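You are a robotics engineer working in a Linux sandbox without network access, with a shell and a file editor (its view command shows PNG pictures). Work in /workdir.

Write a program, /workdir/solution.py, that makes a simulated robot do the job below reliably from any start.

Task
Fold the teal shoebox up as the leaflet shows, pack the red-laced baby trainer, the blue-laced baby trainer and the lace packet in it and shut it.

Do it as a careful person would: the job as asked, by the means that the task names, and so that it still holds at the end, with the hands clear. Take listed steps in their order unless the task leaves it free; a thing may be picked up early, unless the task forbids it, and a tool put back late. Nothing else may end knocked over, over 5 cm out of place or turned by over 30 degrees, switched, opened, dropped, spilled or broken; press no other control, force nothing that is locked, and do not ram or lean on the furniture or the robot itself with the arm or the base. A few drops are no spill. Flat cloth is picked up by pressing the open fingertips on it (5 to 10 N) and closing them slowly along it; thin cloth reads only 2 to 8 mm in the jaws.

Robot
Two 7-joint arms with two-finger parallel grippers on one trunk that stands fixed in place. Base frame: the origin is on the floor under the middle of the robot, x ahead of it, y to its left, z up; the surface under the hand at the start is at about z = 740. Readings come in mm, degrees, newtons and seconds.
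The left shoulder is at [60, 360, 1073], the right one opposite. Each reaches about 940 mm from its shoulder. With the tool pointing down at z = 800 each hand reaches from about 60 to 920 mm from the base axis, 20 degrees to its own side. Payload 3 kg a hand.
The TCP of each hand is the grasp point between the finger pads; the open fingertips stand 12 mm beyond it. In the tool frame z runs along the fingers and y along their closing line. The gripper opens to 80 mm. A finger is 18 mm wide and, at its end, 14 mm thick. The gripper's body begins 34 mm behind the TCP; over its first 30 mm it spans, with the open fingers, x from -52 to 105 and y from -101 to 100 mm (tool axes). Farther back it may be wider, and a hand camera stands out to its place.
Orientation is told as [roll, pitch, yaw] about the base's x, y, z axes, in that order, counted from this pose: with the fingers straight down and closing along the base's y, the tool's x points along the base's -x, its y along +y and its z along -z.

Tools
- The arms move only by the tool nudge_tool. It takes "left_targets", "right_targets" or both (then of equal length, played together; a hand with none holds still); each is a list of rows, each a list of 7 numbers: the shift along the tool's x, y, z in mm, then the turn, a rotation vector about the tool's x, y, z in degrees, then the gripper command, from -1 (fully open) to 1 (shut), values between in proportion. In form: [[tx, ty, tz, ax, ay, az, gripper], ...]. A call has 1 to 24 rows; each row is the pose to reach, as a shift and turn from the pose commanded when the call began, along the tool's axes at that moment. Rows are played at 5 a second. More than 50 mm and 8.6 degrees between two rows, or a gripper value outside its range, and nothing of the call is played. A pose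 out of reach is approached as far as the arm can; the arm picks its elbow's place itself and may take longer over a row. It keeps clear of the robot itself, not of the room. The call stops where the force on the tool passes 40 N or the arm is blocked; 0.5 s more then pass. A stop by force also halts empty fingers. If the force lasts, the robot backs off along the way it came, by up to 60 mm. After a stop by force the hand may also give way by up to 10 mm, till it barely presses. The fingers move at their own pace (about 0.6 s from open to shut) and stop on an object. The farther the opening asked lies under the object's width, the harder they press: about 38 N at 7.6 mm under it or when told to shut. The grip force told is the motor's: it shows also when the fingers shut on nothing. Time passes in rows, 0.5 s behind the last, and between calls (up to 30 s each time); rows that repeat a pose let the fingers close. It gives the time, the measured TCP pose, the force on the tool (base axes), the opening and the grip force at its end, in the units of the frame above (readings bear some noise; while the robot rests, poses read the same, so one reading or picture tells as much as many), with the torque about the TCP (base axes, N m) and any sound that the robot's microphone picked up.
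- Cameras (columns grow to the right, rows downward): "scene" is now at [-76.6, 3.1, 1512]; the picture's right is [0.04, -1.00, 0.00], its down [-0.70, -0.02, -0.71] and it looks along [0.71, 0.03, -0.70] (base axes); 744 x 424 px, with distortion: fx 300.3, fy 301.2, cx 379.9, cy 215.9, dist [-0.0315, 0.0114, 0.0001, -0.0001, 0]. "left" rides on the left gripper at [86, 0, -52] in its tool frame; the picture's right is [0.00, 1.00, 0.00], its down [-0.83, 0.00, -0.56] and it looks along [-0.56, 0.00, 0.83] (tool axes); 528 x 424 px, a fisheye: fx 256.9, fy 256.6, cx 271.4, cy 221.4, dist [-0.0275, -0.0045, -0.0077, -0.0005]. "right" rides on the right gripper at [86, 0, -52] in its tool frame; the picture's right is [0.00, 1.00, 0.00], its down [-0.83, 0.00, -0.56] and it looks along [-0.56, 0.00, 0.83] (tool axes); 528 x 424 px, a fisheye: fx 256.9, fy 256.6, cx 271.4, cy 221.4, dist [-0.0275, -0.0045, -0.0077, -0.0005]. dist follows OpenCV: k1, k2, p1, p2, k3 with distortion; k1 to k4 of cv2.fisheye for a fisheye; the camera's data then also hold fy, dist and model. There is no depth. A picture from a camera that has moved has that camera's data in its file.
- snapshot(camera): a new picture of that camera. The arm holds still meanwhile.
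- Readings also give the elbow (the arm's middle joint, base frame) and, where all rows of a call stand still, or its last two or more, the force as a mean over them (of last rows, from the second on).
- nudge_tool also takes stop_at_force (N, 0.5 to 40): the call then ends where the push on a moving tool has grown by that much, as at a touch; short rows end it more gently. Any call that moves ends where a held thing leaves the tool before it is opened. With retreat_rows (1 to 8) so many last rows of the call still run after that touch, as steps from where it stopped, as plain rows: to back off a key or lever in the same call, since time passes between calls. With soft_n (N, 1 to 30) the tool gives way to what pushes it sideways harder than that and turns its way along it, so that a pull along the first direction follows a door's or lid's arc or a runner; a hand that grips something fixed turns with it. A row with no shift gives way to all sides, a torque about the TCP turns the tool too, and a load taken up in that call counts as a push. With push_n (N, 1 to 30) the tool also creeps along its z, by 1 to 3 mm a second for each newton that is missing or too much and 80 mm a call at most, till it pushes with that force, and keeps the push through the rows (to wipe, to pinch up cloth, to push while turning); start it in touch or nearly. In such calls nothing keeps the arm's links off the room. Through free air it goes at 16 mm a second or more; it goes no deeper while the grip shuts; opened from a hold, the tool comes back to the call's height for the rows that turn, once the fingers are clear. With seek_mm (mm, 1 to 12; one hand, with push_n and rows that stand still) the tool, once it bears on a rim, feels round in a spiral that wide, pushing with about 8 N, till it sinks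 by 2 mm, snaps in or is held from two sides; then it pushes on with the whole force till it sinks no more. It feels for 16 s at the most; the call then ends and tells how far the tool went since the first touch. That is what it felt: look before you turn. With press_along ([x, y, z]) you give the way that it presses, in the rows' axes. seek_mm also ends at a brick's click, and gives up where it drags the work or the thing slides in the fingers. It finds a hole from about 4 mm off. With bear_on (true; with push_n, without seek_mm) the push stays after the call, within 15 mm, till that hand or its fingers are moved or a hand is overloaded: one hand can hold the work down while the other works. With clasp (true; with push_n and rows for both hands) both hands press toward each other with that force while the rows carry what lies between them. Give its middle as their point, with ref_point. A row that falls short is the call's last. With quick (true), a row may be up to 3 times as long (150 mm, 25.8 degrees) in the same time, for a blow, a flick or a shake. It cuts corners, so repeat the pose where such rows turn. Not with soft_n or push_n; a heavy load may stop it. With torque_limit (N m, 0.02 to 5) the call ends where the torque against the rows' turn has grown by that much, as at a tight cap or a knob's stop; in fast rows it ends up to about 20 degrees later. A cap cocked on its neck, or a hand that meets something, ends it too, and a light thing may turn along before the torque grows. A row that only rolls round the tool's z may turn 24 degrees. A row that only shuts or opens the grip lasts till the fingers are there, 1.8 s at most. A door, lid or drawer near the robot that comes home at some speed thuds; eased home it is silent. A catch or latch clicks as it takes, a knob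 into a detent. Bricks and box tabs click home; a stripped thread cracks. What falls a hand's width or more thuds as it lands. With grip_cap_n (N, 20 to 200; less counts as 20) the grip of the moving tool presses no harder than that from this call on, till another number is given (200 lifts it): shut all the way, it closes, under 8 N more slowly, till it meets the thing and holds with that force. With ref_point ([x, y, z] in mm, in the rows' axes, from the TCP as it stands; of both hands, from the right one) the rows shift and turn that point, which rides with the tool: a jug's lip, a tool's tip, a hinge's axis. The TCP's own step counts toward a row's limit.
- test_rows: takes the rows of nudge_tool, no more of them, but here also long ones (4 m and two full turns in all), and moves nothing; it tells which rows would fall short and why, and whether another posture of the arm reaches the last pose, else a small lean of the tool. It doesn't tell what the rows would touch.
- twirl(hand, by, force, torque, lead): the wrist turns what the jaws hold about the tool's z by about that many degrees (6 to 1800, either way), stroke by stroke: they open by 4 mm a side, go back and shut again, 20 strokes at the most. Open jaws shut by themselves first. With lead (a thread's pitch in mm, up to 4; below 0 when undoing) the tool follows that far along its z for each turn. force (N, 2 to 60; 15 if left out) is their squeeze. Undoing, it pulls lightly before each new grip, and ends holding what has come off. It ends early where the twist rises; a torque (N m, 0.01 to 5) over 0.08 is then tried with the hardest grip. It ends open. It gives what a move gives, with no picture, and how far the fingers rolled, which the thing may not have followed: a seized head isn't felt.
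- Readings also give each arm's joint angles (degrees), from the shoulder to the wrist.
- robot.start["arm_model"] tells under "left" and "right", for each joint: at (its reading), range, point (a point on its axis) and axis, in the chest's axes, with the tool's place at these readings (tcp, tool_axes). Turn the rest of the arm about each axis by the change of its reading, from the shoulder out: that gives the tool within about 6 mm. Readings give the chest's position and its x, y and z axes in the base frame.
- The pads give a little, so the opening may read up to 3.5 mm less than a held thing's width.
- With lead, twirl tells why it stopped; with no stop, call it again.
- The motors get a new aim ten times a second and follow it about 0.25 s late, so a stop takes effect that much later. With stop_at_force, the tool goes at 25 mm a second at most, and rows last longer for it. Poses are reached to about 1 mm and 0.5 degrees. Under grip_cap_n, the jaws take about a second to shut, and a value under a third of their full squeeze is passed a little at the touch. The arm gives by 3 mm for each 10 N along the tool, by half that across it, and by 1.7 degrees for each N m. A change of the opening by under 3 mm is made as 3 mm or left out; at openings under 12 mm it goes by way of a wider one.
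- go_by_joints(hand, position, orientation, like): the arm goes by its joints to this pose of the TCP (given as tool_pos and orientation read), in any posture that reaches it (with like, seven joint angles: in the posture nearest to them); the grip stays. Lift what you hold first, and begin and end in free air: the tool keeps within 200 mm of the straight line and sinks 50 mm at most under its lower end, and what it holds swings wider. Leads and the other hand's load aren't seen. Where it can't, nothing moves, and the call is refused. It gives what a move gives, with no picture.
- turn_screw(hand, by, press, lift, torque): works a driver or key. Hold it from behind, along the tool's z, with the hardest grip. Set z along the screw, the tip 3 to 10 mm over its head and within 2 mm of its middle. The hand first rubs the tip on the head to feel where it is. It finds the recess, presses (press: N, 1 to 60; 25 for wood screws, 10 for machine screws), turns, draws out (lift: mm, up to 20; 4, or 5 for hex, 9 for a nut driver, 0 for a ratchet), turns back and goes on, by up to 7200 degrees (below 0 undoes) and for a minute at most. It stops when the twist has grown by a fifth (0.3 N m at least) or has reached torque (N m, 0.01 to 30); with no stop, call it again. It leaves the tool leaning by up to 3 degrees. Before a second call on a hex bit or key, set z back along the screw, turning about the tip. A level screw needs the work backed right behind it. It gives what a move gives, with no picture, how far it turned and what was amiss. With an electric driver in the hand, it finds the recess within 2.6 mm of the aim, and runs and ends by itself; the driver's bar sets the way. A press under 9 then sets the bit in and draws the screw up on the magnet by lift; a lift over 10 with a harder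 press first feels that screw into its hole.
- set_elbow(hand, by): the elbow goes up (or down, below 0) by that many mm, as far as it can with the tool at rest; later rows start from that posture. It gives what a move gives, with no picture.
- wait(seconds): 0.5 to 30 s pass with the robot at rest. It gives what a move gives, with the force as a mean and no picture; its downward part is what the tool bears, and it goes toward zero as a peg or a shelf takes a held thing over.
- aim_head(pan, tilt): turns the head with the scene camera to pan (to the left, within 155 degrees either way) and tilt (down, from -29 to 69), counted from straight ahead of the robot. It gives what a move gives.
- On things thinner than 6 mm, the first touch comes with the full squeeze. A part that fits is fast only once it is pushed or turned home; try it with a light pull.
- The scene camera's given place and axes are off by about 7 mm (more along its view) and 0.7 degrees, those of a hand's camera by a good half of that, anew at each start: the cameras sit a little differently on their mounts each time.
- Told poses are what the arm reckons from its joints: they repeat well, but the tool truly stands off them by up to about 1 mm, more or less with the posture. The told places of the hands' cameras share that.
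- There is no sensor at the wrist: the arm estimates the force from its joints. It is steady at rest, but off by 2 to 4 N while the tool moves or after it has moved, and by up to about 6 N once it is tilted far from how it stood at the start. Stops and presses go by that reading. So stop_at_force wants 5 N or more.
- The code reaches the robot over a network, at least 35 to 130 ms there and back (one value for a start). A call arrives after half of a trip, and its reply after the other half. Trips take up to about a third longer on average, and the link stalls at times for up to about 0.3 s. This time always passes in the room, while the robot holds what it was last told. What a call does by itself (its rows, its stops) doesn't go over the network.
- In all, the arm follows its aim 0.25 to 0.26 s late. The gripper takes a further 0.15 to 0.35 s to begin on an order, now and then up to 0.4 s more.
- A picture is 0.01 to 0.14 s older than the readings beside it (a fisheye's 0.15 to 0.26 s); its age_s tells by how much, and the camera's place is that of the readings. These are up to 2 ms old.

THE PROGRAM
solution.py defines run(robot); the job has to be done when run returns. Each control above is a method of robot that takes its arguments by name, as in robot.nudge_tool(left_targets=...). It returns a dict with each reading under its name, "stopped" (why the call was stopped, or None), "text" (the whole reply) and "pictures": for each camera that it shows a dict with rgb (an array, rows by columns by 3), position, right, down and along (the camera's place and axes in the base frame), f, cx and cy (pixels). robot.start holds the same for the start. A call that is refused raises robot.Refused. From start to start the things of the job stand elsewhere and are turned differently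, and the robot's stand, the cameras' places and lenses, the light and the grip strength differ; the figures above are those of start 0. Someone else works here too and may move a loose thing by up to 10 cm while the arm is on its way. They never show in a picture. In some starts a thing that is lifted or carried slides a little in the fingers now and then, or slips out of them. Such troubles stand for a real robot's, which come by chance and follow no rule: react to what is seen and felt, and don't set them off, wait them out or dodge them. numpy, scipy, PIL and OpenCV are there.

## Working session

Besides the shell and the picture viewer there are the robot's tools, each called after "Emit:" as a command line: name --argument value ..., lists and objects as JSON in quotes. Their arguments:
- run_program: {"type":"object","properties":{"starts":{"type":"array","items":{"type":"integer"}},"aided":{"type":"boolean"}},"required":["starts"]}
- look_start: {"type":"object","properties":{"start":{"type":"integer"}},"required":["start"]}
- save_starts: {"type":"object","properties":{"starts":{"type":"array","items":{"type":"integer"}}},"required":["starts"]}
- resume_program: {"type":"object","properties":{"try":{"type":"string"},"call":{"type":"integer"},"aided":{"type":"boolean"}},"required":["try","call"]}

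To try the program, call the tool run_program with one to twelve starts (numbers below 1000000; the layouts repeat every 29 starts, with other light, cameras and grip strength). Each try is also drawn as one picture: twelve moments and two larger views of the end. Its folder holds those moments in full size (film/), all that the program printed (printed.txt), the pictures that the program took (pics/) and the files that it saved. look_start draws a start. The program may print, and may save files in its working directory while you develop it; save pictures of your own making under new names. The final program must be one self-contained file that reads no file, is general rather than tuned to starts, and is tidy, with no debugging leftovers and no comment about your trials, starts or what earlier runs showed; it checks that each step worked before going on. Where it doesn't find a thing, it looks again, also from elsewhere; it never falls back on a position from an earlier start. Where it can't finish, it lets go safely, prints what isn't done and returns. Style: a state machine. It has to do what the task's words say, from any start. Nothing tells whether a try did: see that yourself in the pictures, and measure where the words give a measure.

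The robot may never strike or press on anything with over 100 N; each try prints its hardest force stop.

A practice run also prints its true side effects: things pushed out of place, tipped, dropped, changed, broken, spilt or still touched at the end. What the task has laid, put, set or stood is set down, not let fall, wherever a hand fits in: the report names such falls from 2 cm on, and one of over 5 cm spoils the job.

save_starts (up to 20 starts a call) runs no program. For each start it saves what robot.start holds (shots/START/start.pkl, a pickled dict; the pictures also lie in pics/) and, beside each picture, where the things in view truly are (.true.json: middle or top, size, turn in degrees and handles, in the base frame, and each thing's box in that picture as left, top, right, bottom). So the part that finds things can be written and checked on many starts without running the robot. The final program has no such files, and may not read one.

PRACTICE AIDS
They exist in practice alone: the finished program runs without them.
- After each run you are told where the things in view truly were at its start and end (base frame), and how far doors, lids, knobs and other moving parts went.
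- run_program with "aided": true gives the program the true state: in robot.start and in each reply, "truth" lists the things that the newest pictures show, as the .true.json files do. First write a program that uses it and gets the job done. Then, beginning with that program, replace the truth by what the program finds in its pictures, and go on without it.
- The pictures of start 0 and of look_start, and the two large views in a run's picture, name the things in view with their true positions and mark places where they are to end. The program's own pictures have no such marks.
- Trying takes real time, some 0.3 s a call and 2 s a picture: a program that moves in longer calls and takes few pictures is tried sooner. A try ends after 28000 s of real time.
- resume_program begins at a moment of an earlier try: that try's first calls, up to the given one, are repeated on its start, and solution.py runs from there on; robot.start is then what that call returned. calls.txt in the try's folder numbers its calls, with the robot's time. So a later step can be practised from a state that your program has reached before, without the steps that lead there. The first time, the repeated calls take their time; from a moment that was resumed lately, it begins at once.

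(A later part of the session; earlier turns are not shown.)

```bash
cd /workdir && cat src/40_moves.py
```

```text
DRAG_SPOTS = [(176, 0), (-176, 0), (40, -84), (-40, -84), (30, 248), (-30, 248),
              (101, 175), (-101, 175), (108, -80), (-108, -80)]
BESIDE = (240, -40, 200)


class Moves:
    """The hands' moves on the box. Points are given in its frame, mirrored for the left hand where they use side()."""

    def __init__(self, arms):
        self.arms = arms

    def press(self, hand, box, point, axes, posture, gap=0.0):
        """Hold the card down with the fingertips."""
        arms, point = self.arms, np.array([*point, CARD])
        arms.swing(hand, box.touch(point + 110 * UP, axes, -UP, gap, 40), posture)
        arms.go(hand, box.touch(point + 6 * UP, axes, -UP, gap, 22), box.touch(point - 3 * UP, axes, -UP, gap, 4))
        self.bear(hand, 25)

    def bear(self, hand, force):
        """Sink the hand, which is about in touch, till it bears down with that force."""
        arms = self.arms
        for _ in range(4):
            lacking = force - arms.force(hand)[2]
            if abs(lacking) < 3:
                return
            arms.go(hand, arms.shift(hand, -UP * np.clip(lacking / 4.5, -3, 3.5)))

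    def let_go(self, hand, box, away):
        arms = self.arms
        arms.go(hand, arms.shift(hand, 12 * UP), arms.shift(hand, box.axes @ away, 35))

    def stand_aside(self, hand, *places):
        """Take the raised hand out to its own side of those places."""
        outward = 1 if hand == "left" else -1
        x, y, _ = self.arms.aim[hand][0]
        y = outward * max(outward * y, *(outward * place.origin[1] + 250 for place in places))
        self.arms.go(hand, Way(np.array([x, y, BOARD + 265])))

    def stroke(self, box, goal, edge):
        """One drag of the flat blank toward `goal`, with a fingertip of each hand pressed on it."""
        arms = self.arms
        spots = [box((u, v, 0)) for u, v in DRAG_SPOTS]
        twist, travel = wrap(goal.yaw - box.yaw), goal(HUB) - box(HUB)

        def slide(point, share):
            """The blank follows the fingertips by about 72 %."""
            arm = point - box(HUB)
            return (turn(UP, twist * share) @ arm - arm + travel * share) / 0.72

        share = min(1.0, 65 / max(np.linalg.norm(slide(point, 0.1)) * 10 for point in spots))
        spots = [p for p in spots if min(edge.local(p + k * slide(p, share))[0] for k in (0, 0.9)) > 15]
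        ends = {"left": max(spots, key=lambda p: p[1]), "right": min(spots, key=lambda p: p[1])}
        drags = {hand: slide(point, share) for hand, point in ends.items()}
        facing = {"left": attitude(145, -35, 4), "right": attitude(215, 35, 4)}
        starts = {hand: ends[hand] - 0.15 * drags[hand] + CARD * UP - facing[hand] @ foremost(facing[hand], -UP)
                  for hand in HANDS}
        rows = np.ceil(max(map(np.linalg.norm, drags.values())) / 7)
        try:
            arms.move({hand: [Way(starts[hand] + 70 * UP, facing[hand], 0), Way(starts[hand] + 6 * UP, step=20),
                              Way(starts[hand] - 2.5 * UP, step=3)] for hand in HANDS})
            arms.move({hand: [arms.shift(hand, drags[hand], np.linalg.norm(drags[hand]) / rows + 0.01), Way()]
                       for hand in HANDS})
        except Trouble as trouble:
            print(f"A stroke ends early: {trouble}.")
        arms.move({hand: [arms.shift(hand, 12 * UP, 4), arms.shift(hand, 210 * UP, 45, 80), Way()] for hand in HANDS})
        arms.resync()

    def fold_front(self, box):
        """Hook the front wall's end, which juts over the table's edge, and bend the wall well past upright."""
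        arms = self.arms
        hook, push = attitude(-90, -90, 30), attitude(-90, -90, 25)
        under = (0, 0.7, 0.7)
        arms.swing("right", box.touch((-80, -130, 70), hook, under), (25, 0, 0, 158, 82, 24, -136))
        self.press("left", box, (25, 20), attitude(70, 70, 24), (-20, 45, 55, 128, -30, 22, -60))

        def along(angle):
            point, normal = spot({"front": angle}, "front", -66, -100)
            return box.touch(point, blend(hook, push, (angle - 50) / 40), normal)

        lift = [box.touch(spot({"front": angle}, "front", -80, -113)[0] + (0, 7, -12), hook, under, step=6)
                for angle in range(0, 61, 10)]
        arms.go("right", box.touch((-80, -130, 10), hook, under, step=25), box.touch((-80, -130, -17), hook, under),
                box.touch((-80, -106, -17), hook, under, step=5), *lift, *map(along, (*range(70, 121, 10), 125)))
        arms.go("right", *map(along, range(115, 59, -10)), box.touch((-66, -115, 40), push, (0, 1, 0)),
                box.way((0, -170, 150), push, step=30))
        self.let_go("left", box, (40, 150, 150))

    def fold_back(self, box):
        """Hook the tuck's jutting corner, swing the lid over and bend the back wall till it stays upright."""
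        arms = self.arms

        def at(u, v, w, lean, step=10.0):
            return box.touch((u, v, w), attitude(90, 90, lean), (0, -0.7, 0.7), step=step)

        def along(angle):
            point, normal = spot({"back": angle}, "back", np.interp(angle, (95, 130), (50, 20)), 102)
            return box.touch(point, attitude(90, 90, np.interp(angle, (95, 120), (42, 25))), normal)

        arms.swing("left", at(-73, 295, 70, 30, 40), (11, -3, 0, 163, 67, 30, -139))
        self.press("right", box, (186, 0), attitude(0, 0, 20), (7, 49, 27, 80, -11, 72, -146), gap=60)
        arms.go("left", at(-73, 292, 10, 30, 25), at(-73, 292, -17, 30), at(-73, 266, -17, 30, 5), at(-73, 263, 15, 35, 6),
                at(-68, 250, 45, 52))
        arms.go("left", at(-35, 243, 62, 50), at(0, 235, 76, 55), at(55, 212, 98, 65), at(55, 182, 108, 69),
                at(55, 146, 112, 70), at(55, 100, 90, 63), at(55, 72, 66, 52), along(95),
                *map(along, (*range(105, 146, 10), 152)))
        for _ in range(6):
            above = arms.position("left")[2] - along(160).position[2]
            if above < 0.7 or arms.force("left")[2] > 28:
                break
            arms.go("left", arms.shift("left", -UP * min(3, 1.5 * above)))
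        arms.go("left", *map(along, range(150, 89, -10)), at(50, 95, 52, 45), at(50, 160, 130, 30, 30),
                at(50, 230, 220, 10, 40))
        self.let_go("right", box, (30, -120, 200))

    @staticmethod
    def holding(box, hand, lift=0.0, gap=0.0, step=8.0, out=0.0, roll=0.0):
        """The pose in which that hand pinches the front wall near its own end; `roll` tips the box over that end."""
        tip, pivot = turn((0, 1, 0), roll), np.array([85.5, 0, 0])
        point = pivot + tip @ (np.array([55, -56 - out, 43 + lift]) - pivot)
        return box.side(hand).way(point, tip @ attitude(0, 0, 26), gap, step)

    def pinch_front(self, hand, box):
        arms = self.arms
        posture = (30, 30, 0, 120, 15, 48, -160) if box.yaw > -45 else (35, 10, -8, 143, 62, 30, -100)
        arms.swing(hand, self.holding(box, hand, 90, 60, 40, 45), posture)
        arms.go(hand, self.holding(box, hand, 35, 60, 25, 18), self.holding(box, hand, -4, 60, 10, 14),
                self.holding(box, hand, 0, 14, 3, 1), self.holding(box, hand), Way(), Way(), grip_cap_n=200)
        if not 0.6 < arms.gap(hand) < 6:
            raise Trouble("the front wall is not between the fingers")

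    def leave_front(self, hand, box):
        self.arms.go(hand, self.holding(box, hand, 0, 56, 8, 10), Way(), self.holding(box, hand, 40, 56, 15, 16),
                     box.side(hand).way((200, -90, 190), attitude(0), 56, 40))

    def carry(self, box, goal):
        """Slide the box by its front wall."""
        travel, twist = goal.origin - box.origin, wrap(goal.yaw - box.yaw)
        self.stand_aside("left", box, goal)
        self.pinch_front("right", box)
        self.arms.go("right", *(self.holding(Frame(box.origin + travel * min(1, 2 * share), box.yaw + twist * share),
                                             "right", step=14) for share in np.linspace(0, 1, 13)[1:]))
        self.leave_front("right", goal)

    def slide(self, hand, box, goal):
        """Slide the folded box by the top of a side wall, over what is packed in it."""
        def at(frame, w, gap, step):
            return frame.side(hand).way((83, -20, w), DOWN, gap, step)

        self.stand_aside(OTHER[hand], box, goal)
        self.arms.go(hand, box.side(hand).way((200, -40, 265), DOWN, step=40), box.side(hand).way((200, -40, 110), DOWN, 30, 40),
                     at(box, 85, 30, 25), at(box, 53, 30, 10), at(box, 53, 0, 10), Way(), Way(), grip_cap_n=200)
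        self.arms.go(hand, at(goal, 53, 0, 10), Way(), Way(gap=30), Way(), at(goal, 85, 30, 12),
                     goal.side(hand).way(BESIDE, DOWN, step=40))

    def fold_ears(self, hand, box):
        """Sweep the back ear round with one finger; sweep the front ear round and squeeze it on its wall."""
        arms, side, holder = self.arms, box.side(hand), OTHER[hand]

        def tip(u, v, w, camera, lean, gap, step=8.0, toward=0):
            return side.way((u, v, w), attitude(camera, toward, lean), gap, step, (0, -gap / 2, TIP))

        arms.swing(hand, tip(200, 88, 110, 0, 32, 80, toward=-18), (-5, 15, 12, 135, 58, 40, -125))
        self.press(holder, box.side(holder), (184, 0), attitude(0, 0, 6), (0, 20, 25, 128, -10, 30, -65), gap=60)
        arms.go(hand, tip(175, 88, 36, 0, 32, 80, 25, -18), tip(128, 86, 30, 0, 32, 80, 10, -18),
                tip(129, 70, 15, 0, 29, 80), tip(127, 46, 14, 0, 29, 80), tip(117, 30, 15, -10, 29, 60))
        arms.go(hand, tip(105, 21, 17, -40, 26, 50), tip(92, 19, 20, -70, 18, 50), tip(74, 20, 22, -85, 8, 50),
                tip(56, 29, 21, -90, 0, 50), tip(49, 46, 21, -90, 0, 50))
        arms.go(hand, tip(46, 26, 22, -90, 0, 50), tip(42, 6, 26, -90, 0, 50), tip(45, -20, 85, -90, 0, 50, 20),
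                tip(120, -80, 90, -40, 15, 70, 30), tip(134, -115, 75, 0, 30, 70, 30), tip(132, -112, 18, 0, 30, 70, 20),
                tip(126, -56, 18, 0, 30, 70))
        arms.go(hand, tip(114, -38, 18, 0, 30, 70), tip(96, -28, 22, 0, 25, 70), tip(77, -26, 26, 0, 18, 55),
                tip(60, -31, 27, 0, 12, 45))
        arms.go(hand, tip(56, -42, 26, 0, 12, 28, 4), tip(55, -52, 24, 0, 12, 14, 4), tip(55, -56, 24, 0, 12, 6, 3), Way())
        arms.go(hand, tip(54, -45, 24, 0, 12, 50), Way(), tip(50, -45, 85, 0, 12, 50, 15), tip(200, -40, 170, 0, 20, 50, 40))
        self.let_go(holder, box.side(holder), (40, -30, 170))

    def right_back_wall(self, hand, box):
        """Stand the back wall up by pushing the lid's wing from behind."""
        arms, side = self.arms, box.side(hand)

        def tip(u, v, w, step=10.0):
            return side.way((u, v, w), attitude(0, 0, 33), 0, step, (0, 0, TIP))

        arms.swing(hand, tip(200, 160, 130), (-5, 15, 12, 135, 58, 40, -125))
        arms.go(hand, tip(112, 150, 108, 20), tip(112, 110, 115), tip(112, 52, 116))
        arms.go(hand, tip(112, 115, 116), tip(200, 115, 130, 25))

    def roll_side(self, hand, box):
        """With the box tipped by the other hand, hook the side flap, raise it and roll it over the ears."""
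        arms, side, holder = self.arms, box.side(hand), OTHER[hand]

        def lower(u, w, step=8.0):
            return side.way((u, 0, w), attitude(-90, 0, 35), 80, step, (0, -40, TIP))

        def upper(u, w, step=8.0):
            return side.way((u, 0, w), attitude(-90, 0, 25), 48, step, (0, 24 + FINGER, TIP))

        def over(outer, inner, lean, gap, step=8.0):
            point, normal = spot({"Rout": outer, "Rtop": inner / 2, "Rin": inner / 2}, "Rin", 185.7, 0)
            return side.touch(point, attitude(-90, 0, lean), normal, gap, step, 1)

        arms.swing(hand, lower(270, 130), (-20, 12, 38, 143, 48, 34, -42))
        arms.go(holder, self.holding(box, holder, roll=10, step=2))
        arms.go(hand, lower(228, 50, 25), lower(222, 23), lower(190, 23))
        arms.move({holder: [self.holding(box, holder, step=1)], hand: [lower(184, 27, 1.5)]})
        arms.go(hand, lower(172, 48), lower(155, 66), lower(120, 88), lower(79, 90), lower(52, 78))
        arms.go(hand, lower(79, 92, 15), lower(120, 92, 15), lower(160, 92, 15), lower(185, 125, 20),
                upper(185, 130, 25), upper(175, 75, 20))
        arms.go(hand, upper(135, 82), over(60, 38, 25, 48), over(75, 50, 25, 48), over(90, 70, 25, 48))
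        arms.go(hand, over(91, 90, 25, 48), over(91, 110, 22, 46), over(90, 125, 17, 40, 3), over(90, 140, 12, 32, 3))

    def lock_side(self, hand, box):
        """Close the jaws to the double wall's thickness, so that its tabs meet their slots, and press it home with the palm."""
        arms, side = self.arms, box.side(hand)
        arms.go(hand, side.way((76, 0, 36), attitude(-90, 0, 8), 26, 2), side.way((76, 0, 30), attitude(-90, 0, 6), 26, 2),
                Way(), side.way((80, 0, 29), attitude(-90, 0, 3), 18, 5), grip_cap_n=200)
        for gap, hardest in ((7.5, 16), (7, 16), (8, 16), (7.5, 27), (6.5, 22), (8.5, 22), (7, 27)):
            arms.go(hand, side.way((83, 0, 29), DOWN, 14, 4), Way(gap=gap), Way(), Way())
            for _ in range(3):
                if arms.gap(hand) > 10:
                    arms.go(hand, arms.shift(hand, 2 * UP, gap=0), Way(), Way())
            try:
                arms.go(hand, side.way((83, 0, 25), DOWN, step=1.5))
                for force in range(6, hardest + 1, 5):
                    if arms.clicks < 2:
                        self.bear(hand, force)
            except Trouble as trouble:
                print(f"A push on the wall ends early: {trouble}.")
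            arms.go(hand, side.way((83, 0, 25), DOWN, step=4), Way(gap=16), Way())
            if arms.clicks >= 2:
                arms.go(hand, side.way((83, 0, 90), DOWN, 24, 15), side.way(BESIDE, attitude(-60), step=40))
                return
        raise Trouble("the tabs have not clicked")

    def spread_trainers(self, hand, box, between):
        """Make room for the packet by opening the jaws between the trainers."""
        arms, side = self.arms, box.side(hand)
        arms.go(hand, side.way((200, -40, 265), DOWN, 0, 40), side.way((200, -40, 110), DOWN, 0, 40),
                box.way((between, -12, 110), DOWN, 0, 30), box.way((between, -12, 55), DOWN, 0, 15), grip_cap_n=200)
        if arms.go(hand, box.way((between, -12, 31), DOWN, 0, 4), stop_at_force=10):
            raise Trouble("there is no room between the trainers")
        arms.go(hand, box.way((0, -12, 31), DOWN, 0, 4), *(Way(gap=gap) for gap in range(7, 40, 4)), Way(), Way(),
                Way(gap=25), Way())
        arms.go(hand, box.way((0, -12, 110), DOWN, step=14), side.way(BESIDE, DOWN, step=40))

    def pinch_tuck(self, hand, box):
        arms, side, axes = self.arms, box.side(hand), attitude(0, 0, 12)
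        top = spot(box.folds, "tuck", 0, 264)[0]
        arms.swing(hand, side.way((15, top[1], 270), axes, 70), (25, 5, -5, 135, 10, 45, -60))
        arms.go(hand, side.way(top, axes, 70, 15), side.way((0, 56, 208), axes, 0, 3), Way(), Way(), Way(), grip_cap_n=200)
        if not 0.6 < arms.gap(hand) < 6:
            raise Trouble("the tuck is not between the fingers")

    def leave_tuck(self, hand):
        arms = self.arms
        arms.go(hand, Way(gap=70), Way(), arms.shift(hand, 60 * UP, 20))

    def fold_wing(self, hand, box):
        """Sweep the wing round with one finger and squeeze it flat on the lid. The hand keeps its hold."""
        arms, side, axes = self.arms, box.side(hand), attitude(0, 0, 70)

        def along(angle, gap=80):
            point, normal = spot({"back": 90, "Rwing": angle}, "Rwing", 78.5 + np.interp(angle, (90, 150), (38, 34)), 165)
            return side.touch(point, axes, normal, gap, 10, 1)

        arms.go(hand, side.way((240, 90, 265), attitude(0), step=40))
        arms.swing(hand, side.way((210, 130, 150), axes, 80), (-20, 35, 35, 120, 70, 70, -120))
        arms.go(hand, side.way((125, 130, 112), axes, 80, 25), *map(along, range(0, 151, 15)))
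        arms.go(hand, along(158, 50), side.way((58, 58, 112), axes, 22, 5), side.way((56, 55, 112), axes, 0, 3),
                Way(), Way(), Way(), grip_cap_n=200)
        if not 3 < arms.gap(hand) < 12:
            raise Trouble("the wing is not folded")

    def leave_wing(self, hand, box, straighten=False):
        """Let the wing go. One that was held for long stays bent too far: the finger draws it back by its edge."""
        side, axes = box.side(hand), attitude(0, 0, 70)
        self.arms.go(hand, side.way((58, 40, 112), axes, 60, 5), side.way((62, 30, 122), axes, 80, 8), Way())
        if straighten:
            self.arms.go(hand, side.way((62, 53, 122), axes, 80, 4))
            self.arms.go(hand, side.way((74, 53, 126), axes, 80, 3), Way())
            self.arms.go(hand, side.way((74, 30, 126), axes, 80, 6))
        self.arms.go(hand, side.way((130, 30, 135), axes, 80, 15), side.way((230, 30, 200), attitude(0, 0, 35), 80, 35))

    def fold_tuck(self, hand, box):
        """Sweep the tuck forward with the front finger and take the lid's ridge between the jaws."""
        arms, side, axes = self.arms, box.side(hand), attitude(0)

        def along(angle, gap=80):
            point, normal = spot({"back": 90, "tuck": angle}, "tuck", 10, 262.5)
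            return side.touch(point, axes, normal, gap, 10, 1)

        arms.swing(hand, side.way((40, 135, 270), axes, 80), (25, 5, -5, 135, 10, 45, -60))
        arms.go(hand, side.way((10, 130, 218), axes, 80, 25), *map(along, (*range(0, 91, 15), 100)),
                along(100, 65), along(100, 50), Way())

    @staticmethod
    def on_lid(hand, box, lid, gap, step=4.0):
        """The pose in which the back fingertip lies on the lid."""
        point = spot({"back": 90, "lid": lid}, "lid", 10, 163, CARD)[0]
        return box.side(hand).way(point, attitude(0), gap, step, (0, -gap / 2, TIP))

    def lower_lid(self, hand, box):
        """Carry the lid half way down by its ridge."""
        side = box.side(hand)

        def astride(lid, gap):
            ridge = spot({"back": 90, "lid": lid}, "lid", 10, 222.5)[0]
            behind, ahead = np.tan(np.radians(lid)), np.tan(np.radians(65 - lid))
            depth = (gap - 3) / (behind + ahead)
            return side.way(ridge + (0, depth * (behind - ahead) / 2, TIP + 1 - depth), attitude(0), gap)

        self.arms.go(hand, astride(3, 44), *(astride(lid, 40) for lid in (8, 15, 22, 30, 38)), astride(44, 46), astride(50, 52))

    def catch_lid(self, hand, box):
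        """Bring a lid that has sprung back half way down again, with the front fingertip on its tuck."""
        def on_tuck(share, above=0, step=5.0):
            folds = {name: box.folds[name] + share * (goal - box.folds[name]) for name, goal in (("lid", 55), ("tuck", 110))}
            point = spot({"back": 90, **folds}, "tuck", 10, 250)[0] + above * UP
            return box.side(hand).way(point, attitude(0), 55, step, (0, 27.5, TIP))

        self.arms.go(hand, on_tuck(0, 70, 30), on_tuck(0, 10, 20), *map(on_tuck, np.linspace(0, 1, 8)))

    def tuck_in(self, hand, box):
        """Lead the tuck's edge inside the front wall, and let it go there."""
        self.arms.go(hand, *(self.on_lid(hand, box, lid, 55) for lid in (55, 61, 67)))
        self.arms.go(hand, *(self.on_lid(hand, box, 67, gap) for gap in (60, 65, 70, 70)))

    def press_lid(self, hand, box):
        arms = self.arms
        arms.go(hand, *(self.on_lid(hand, box, lid, 70) for lid in (74, 80, 85)), self.on_lid(hand, box, 89, 70, 2))
        self.bear(hand, 12)
        arms.go(hand, arms.shift(hand, 15 * UP), arms.shift(hand, 130 * UP, 25), box.side(hand).way(BESIDE, attitude(0), 80, 35))

    def withdraw(self):
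        """Draw the hands back along their fingers and raise them; one that pinches the card goes last."""
        arms = self.arms
        arms.resync()
        for hand in sorted(HANDS, key=lambda hand: 0.6 < arms.gap(hand) < 6):
            if arms.position(hand)[2] < BOARD + 250:
                gap = 70 if 0.6 < arms.gap(hand) < 20 else arms.gap(hand)
                arms.go(hand, Way(gap=gap), Way(), Way(), arms.shift(hand, -70 * arms.axes(hand)[:, 2], 12))
                x, y, z = arms.aim[hand][0]
                outward = 60 if hand == "left" else -60
                arms.go(hand, Way(np.array([x, y + outward / 2, max(z, BOARD + 130)]), step=20),
                        Way(np.array([max(x, 420), y + outward, BOARD + 265]), step=30))
```

```bash
cd /workdir && cat src/10_geom.py src/15_box.py src/18_chain.py src/20_arms.py src/60_run.py
```

```text
import cv2
import numpy as np
from scipy.spatial.transform import Rotation

HANDS = ("left", "right")
OTHER = {"left": "right", "right": "left"}
UP = np.array([0.0, 0.0, 1.0])
TIP = 12.2          # fingertips beyond the TCP
FINGER = 12.4       # thickness of a fingertip
CARD = 1.6
BOARD = 746.0       # height of the board that the things lie on


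class Trouble(Exception):
    """A step did not go as it should."""


def turn(axis, degrees):
    axis = np.asarray(axis, float)
    return Rotation.from_rotvec(axis / np.linalg.norm(axis) * np.radians(degrees)).as_matrix()


def wrap(degrees, period=360.0):
    return (degrees + period / 2) % period - period / 2


def heading(degrees):
    return np.array([np.cos(np.radians(degrees)), np.sin(np.radians(degrees)), 0.0])


def attitude(camera, toward=0.0, lean=0.0):
    """Tool axes: fingers down, the camera's side at heading `camera`, the wrist leaning `toward`."""
    return turn(heading(toward + 90), lean) @ turn(UP, camera) @ np.diag([1.0, -1.0, -1.0])


DOWN = attitude(-90)


def foremost(axes, direction, gap=0.0, finger=0):
    """The point (tool frame) that leads in `direction`, of both fingertips or of one (finger = 1 or -1)."""
    faces = (finger * gap / 2 if finger else -gap / 2 - FINGER, (finger or 1) * (gap / 2 + FINGER))
    corners = np.array([(x, y, TIP) for x in (-9, 9) for y in faces])
    ahead = axes.T @ np.asarray(direction, float) / np.linalg.norm(direction)
    reach = corners @ ahead
    middle = np.average(corners, axis=0, weights=np.exp((reach - reach.max()) / 5))
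    return middle + ahead * (reach.max() - middle @ ahead)


class Frame:
    """A level frame on the board. With mirror = -1 its first axis is reversed."""

    def __init__(self, origin, yaw, mirror=1):
        self.origin = np.array(origin, float)
        self.yaw = wrap(float(yaw))
        self.mirror = mirror
        self.axes = turn(UP, yaw) @ np.diag([mirror, 1.0, 1.0])

    def __call__(self, point):
        return self.origin + np.asarray(point, float) @ self.axes.T

    def local(self, point):
        return (np.asarray(point, float) - self.origin) @ self.axes

    def side(self, hand):
        """The frame whose first axis points to that hand's side."""
        return Frame(self.origin, self.yaw, 1 if hand == "right" else -1)

    def way(self, point, axes, gap=None, step=8.0, part=(0, 0, 0)):
        """A waypoint that puts `part` of the tool at `point`, both given in this frame."""
        position = self(np.asarray(point, float) - axes @ np.asarray(part, float))
        return Way(position, self.axes @ axes @ np.diag([1.0, self.mirror, 1.0]), gap, step)

    def touch(self, point, axes, direction, gap=0.0, step=8.0, finger=0):
        """A waypoint that puts the fingertip leading in `direction` at `point`."""
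        return self.way(point, axes, gap, step, foremost(axes, direction, gap, finger))


class Way:
    """A waypoint of the TCP; None keeps what was before. `step` is the travel of one row in mm."""

    def __init__(self, position=None, axes=None, gap=None, step=40.0):
        self.position, self.axes, self.gap, self.step = position, axes, gap, step


def mirrored(outline):
    return [(-u, v) for u, v in outline][::-1]


def box_panels():
    """name: (parent, point on the crease, its axis, outline), flat, u to the right and v to the lid."""
    ear = [(83, 57.5), (136, 57.5), (136, 95), (112, 109), (83, 111)]
    panels = {
        "base": (None, None, None, [(-85.5, -56), (85.5, -56), (85.5, 56), (-85.5, 56)]),
        "front": ("base", (0, -56), (-1, 0),
                  [(-83, -113), (-10, -113), (-7, -106), (0, -103), (7, -106), (10, -113), (83, -113),
                   (83, -56), (-83, -56)]),
        "back": ("base", (0, 56), (1, 0), [(-83, 56), (83, 56), (83, 113), (-83, 113)]),
        "lid": ("back", (0, 113), (1, 0),
                [(-78.5, 113), (78.5, 113), (78.5, 218), (73.5, 222.5), (-73.5, 222.5), (-78.5, 218)]),
        "tuck": ("lid", (0, 222.5), (1, 0),
                 [(-73.5, 222.5), (73.5, 222.5), (73, 255), (67, 269), (54, 275), (-54, 275), (-67, 269), (-73, 255)]),
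    }
    for side, sign in (("R", 1), ("L", -1)):
        for name, parent, crease, outline in (
                ("fe", "front", 83, [(u, -v) for u, v in ear][::-1]),
                ("be", "back", 83, ear),
                ("out", "base", 85.5, [(85.5, -56), (142.5, -56), (142.5, 56), (85.5, 56)]),
                ("top", side + "out", 142.5, [(142.5, -54), (147.7, -54), (147.7, 54), (142.5, 54)]),
                ("in", side + "top", 147.7, [(147.7, -54), (204, -51), (204, 51), (147.7, 54)]),
                ("wing", "lid", 78.5,
                 [(78.5, 114), (88, 116), (100, 124), (112, 137), (127, 162), (127, 200), (78.5, 218)])):
            panels[side + name] = (parent, (crease * sign, 0), (0, -sign), outline if sign > 0 else mirrored(outline))
    return panels


PANELS = box_panels()


def placements(folds):
    """Rotation and shift of every panel for the given crease angles."""
    placed = {"base": (np.eye(3), np.zeros(3))}
    for name, (parent, point, axis, _) in PANELS.items():
        if parent:
            bend, point = turn((*axis, 0), folds.get(name, 0.0)), np.array([*point, CARD / 2])
            axes, shift = placed[parent]
            placed[name] = (axes @ bend, axes @ (point - bend @ point) + shift)
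    return placed


def spot(folds, name, u, v, w=0.0):
    """Where the point (u, v, w) of a panel lies, and the normal of the panel's inner face."""
    axes, shift = placements(folds)[name]
    return axes @ np.array([u, v, w], float) + shift, axes[:, 2]


def blend(first, second, share):
    twist = Rotation.from_matrix(first.T @ second).as_rotvec()
    return first @ Rotation.from_rotvec(twist * np.clip(share, 0, 1)).as_matrix()


class Chain:
    """The kinematics of one arm."""

    def __init__(self, model, chest):
        self.points, self.axes = np.array(model["point"], float) + chest, np.array(model["axis"], float)
        self.zero, self.limits = np.array(model["at"], float), np.array(model["range"], float).T
        self.tool = np.array(model["tcp"], float) + chest, np.array(model["tool_axes"], float).T

    def forward(self, angles):
        """The tool's position and axes, and the point and direction of every joint."""
        axes, shift, points, directions = np.eye(3), np.zeros(3), [], []
        for point, axis, angle in zip(self.points, self.axes, angles - self.zero):
            points.append(axes @ point + shift)
            directions.append(axes @ axis)
            bend = turn(axis, angle)
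            axes, shift = axes @ bend, axes @ (point - bend @ point) + shift
        return axes @ self.tool[0] + shift, axes @ self.tool[1], np.array(points), np.array(directions)

    def solve(self, way, seed, margin=3.0):
        """Joint angles near `seed` that reach the waypoint, or None."""
        angles = np.array(seed, float)
        for _ in range(60):
            position, axes, points, directions = self.forward(angles)
            error = np.r_[(way.position - position) / 300, Rotation.from_matrix(way.axes @ axes.T).as_rotvec()]
            if np.linalg.norm(error) < 2e-3:
                return angles
            slopes = np.vstack([np.cross(directions, position - points).T / 300, directions.T])
            error *= min(1, 0.3 / np.linalg.norm(error))
            step = slopes.T @ np.linalg.solve(slopes @ slopes.T + 1e-4 * np.eye(6), error)
            angles = np.clip(angles + np.degrees(step), self.limits[0] + margin, self.limits[1] - margin)
        return None


class Arms:
    """Plays waypoints as rows and keeps track of the commanded poses."""

    def __init__(self, robot):
        self.robot = robot
        self.reading = robot.start
        self.chains = {hand: Chain(robot.start["arm_model"][hand], np.array(robot.start["chest position"]))
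                       for hand in HANDS}
        self.aim = {}
        self.clicks = 0
        self.laden = None
        self.opening = {hand: self.gap(hand) for hand in HANDS}
        self.resync()

    def position(self, hand):
        return np.array(self.reading[hand + "_tool_pos"], float)

    def axes(self, hand):
        angles = self.reading[hand + "_orientation"]
        return Rotation.from_euler("xyz", angles, degrees=True).as_matrix() @ np.diag([-1.0, 1.0, -1.0])

    def gap(self, hand):
        return float(self.reading[hand + "_finger_gap"])

    def force(self, hand):
        return np.array(self.reading[hand + "_contact_force"], float)

    def resync(self, hands=HANDS):
        for hand in hands:
            self.aim[hand] = (self.position(hand), self.axes(hand))

    def miss(self, hand, pose=None):
        """How far the hand is off a pose, in shares of what counts as not reached. A loaded arm gives way."""
        position, axes = (pose or self.aim[hand])[:2]
        twist = Rotation.from_matrix(self.axes(hand).T @ axes).magnitude()
        slack = 1 + max(0, np.linalg.norm(self.force(hand)) - 8) / 12
        return max(np.linalg.norm(self.position(hand) - position) / 13, np.degrees(twist) / 7) / slack

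    def poses(self, hand, ways):
        (position, axes), gap = self.aim[hand], self.opening[hand]
        out = []
        for way in ways:
            goal = position if way.position is None else np.asarray(way.position, float)
            goal_axes = axes if way.axes is None else way.axes
            goal_gap = gap if way.gap is None else way.gap
            twist = Rotation.from_matrix(axes.T @ goal_axes).as_rotvec()
            count = int(max(1, np.ceil(np.linalg.norm(goal - position) / way.step),
                            np.ceil(np.degrees(np.linalg.norm(twist)) / min(8.0, 2 + way.step / 2))))
            for share in np.arange(1, count + 1) / count:
                out.append((position + (goal - position) * share,
                            axes @ Rotation.from_rotvec(twist * share).as_matrix(), goal_gap))
            position, axes, gap = goal, goal_axes, goal_gap
        return out

    def rows(self, hand, poses):
        origin, basis = self.aim[hand]
        return [[*(basis.T @ (position - origin)).tolist(),
                 *np.degrees(Rotation.from_matrix(basis.T @ axes).as_rotvec()).tolist(),
                 float(np.clip(1 - gap / 40, -1, 1))] for position, axes, gap in poses]

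    def play(self, part, options):
        """Play {hand: poses} in one call. The number of rows that are still to be played."""
        rows = {hand + "_targets": self.rows(hand, path) for hand, path in part.items()}
        self.reading = self.robot.nudge_tool(**rows, **options)
        self.clicks += self.reading["text"].count("click")
        for hand, path in part.items():
            self.aim[hand], self.opening[hand] = path[-1][:2], path[-1][2]
        if not self.reading["stopped"] and all(self.miss(hand) < 1 for hand in part):
            return 0
        self.resync(HANDS if self.reading["stopped"] else part)
        away = sum(np.array([self.miss(hand, pose) for pose in path]) for hand, path in part.items())
        return len(away) - int(np.argmin(away))

    def move(self, paths, **options):
        """Play {hand: waypoints}. True if a touch that was asked for ended the move."""
        poses = {hand: self.poses(hand, ways) for hand, ways in paths.items()}
        length = max(map(len, poses.values()))
        first = shortfalls = 0
        while first < length:
            last = min(first + 24, length)
            left = self.play({hand: (path + path[-1:] * length)[first:last] for hand, path in poses.items()}, options)
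            stopped = self.reading["stopped"] or ""
            if "left the tool" in stopped:
                if self.laden:
                    self.laden = None
                    raise Trouble("the thing has slipped out of the fingers")
            elif stopped:
                if "stop_at_force" in options:
                    return True
                raise Trouble(f"the arm was stopped: {stopped}")
            shortfalls += left > 0
            if shortfalls > 2:
                raise Trouble("an arm does not reach its pose")
            first = last - left
        return False

    def turning(self, hand, way):
        """Waypoints that lead the upright hand to `way`, turning the way round that its wrist allows, or None."""
        position, axes = self.aim[hand]
        camera, goal = (np.degrees(np.arctan2(a[1, 0], a[0, 0])) for a in (axes, way.axes))
        short = wrap(goal - camera)
        for twist in (short, short - np.copysign(360, short)):
            ways = [Way(position + (way.position - position) * share, attitude(camera + twist * share), way.gap, way.step)
                    for share in np.linspace(0, 1, int(abs(twist) / 32) + 2)[1:]]
            angles = self.reading[hand + "_joint angles"]
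            for each in ways:
                angles = None if angles is None else self.chains[hand].solve(each, angles, 5)
            if angles is not None:
                return ways
        return None

    def swing(self, hand, way, posture):
        """Go through free air by the joints, so that the arm ends near `posture`."""
        angles = Rotation.from_matrix(way.axes @ np.diag([-1.0, 1.0, -1.0])).as_euler("xyz", degrees=True)
        for swivel in (0, 5, -5, 12, -12):
            like = self.chains[hand].solve(way, posture + swivel * np.array([-1, 0, 1, 0, 0, 0, 0]))
            if like is None:
                continue
            try:
                self.reading = self.robot.go_by_joints(hand=hand, position=way.position.tolist(),
                                                       orientation=angles.tolist(), like=like.tolist())
            except self.robot.Refused:
                continue
            self.resync(HANDS if self.reading["stopped"] else (hand,))
            if self.reading["stopped"]:
                raise Trouble(f"the arm was stopped: {self.reading['stopped']}")
            break
        self.go(hand, way)

    def go(self, hand, *ways, **options):
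        return self.move({hand: ways}, **options)

    def shift(self, hand, offset, step=8.0, gap=None):
        return Way(self.aim[hand][0] + np.asarray(offset, float), None, gap, step)

    def wait(self, seconds=0.5):
        self.reading = self.robot.wait(seconds=seconds)
ATTEMPTS = 5


def run(robot):
    job = Job(robot)
    state = failures = 0
    while state < len(STATES) and failures < ATTEMPTS:
        name, act = STATES[state]
        try:
            if failures:
                job.let_go()
                if job.box:
                    job.look()
            act(job)
            state, failures = state + 1, 0
        except (Trouble, robot.Refused) as trouble:
            print(f"Trying to {name}: {trouble}.")
            failures += 1
    if state == len(STATES):
        print("The box is folded, packed and shut.")
        return
    try:
        job.let_go()
    except (Trouble, robot.Refused) as trouble:
        print(f"Letting go: {trouble}.")
    print("Not done: " + "; ".join(name for name, _ in STATES[state:]) + ".")
```

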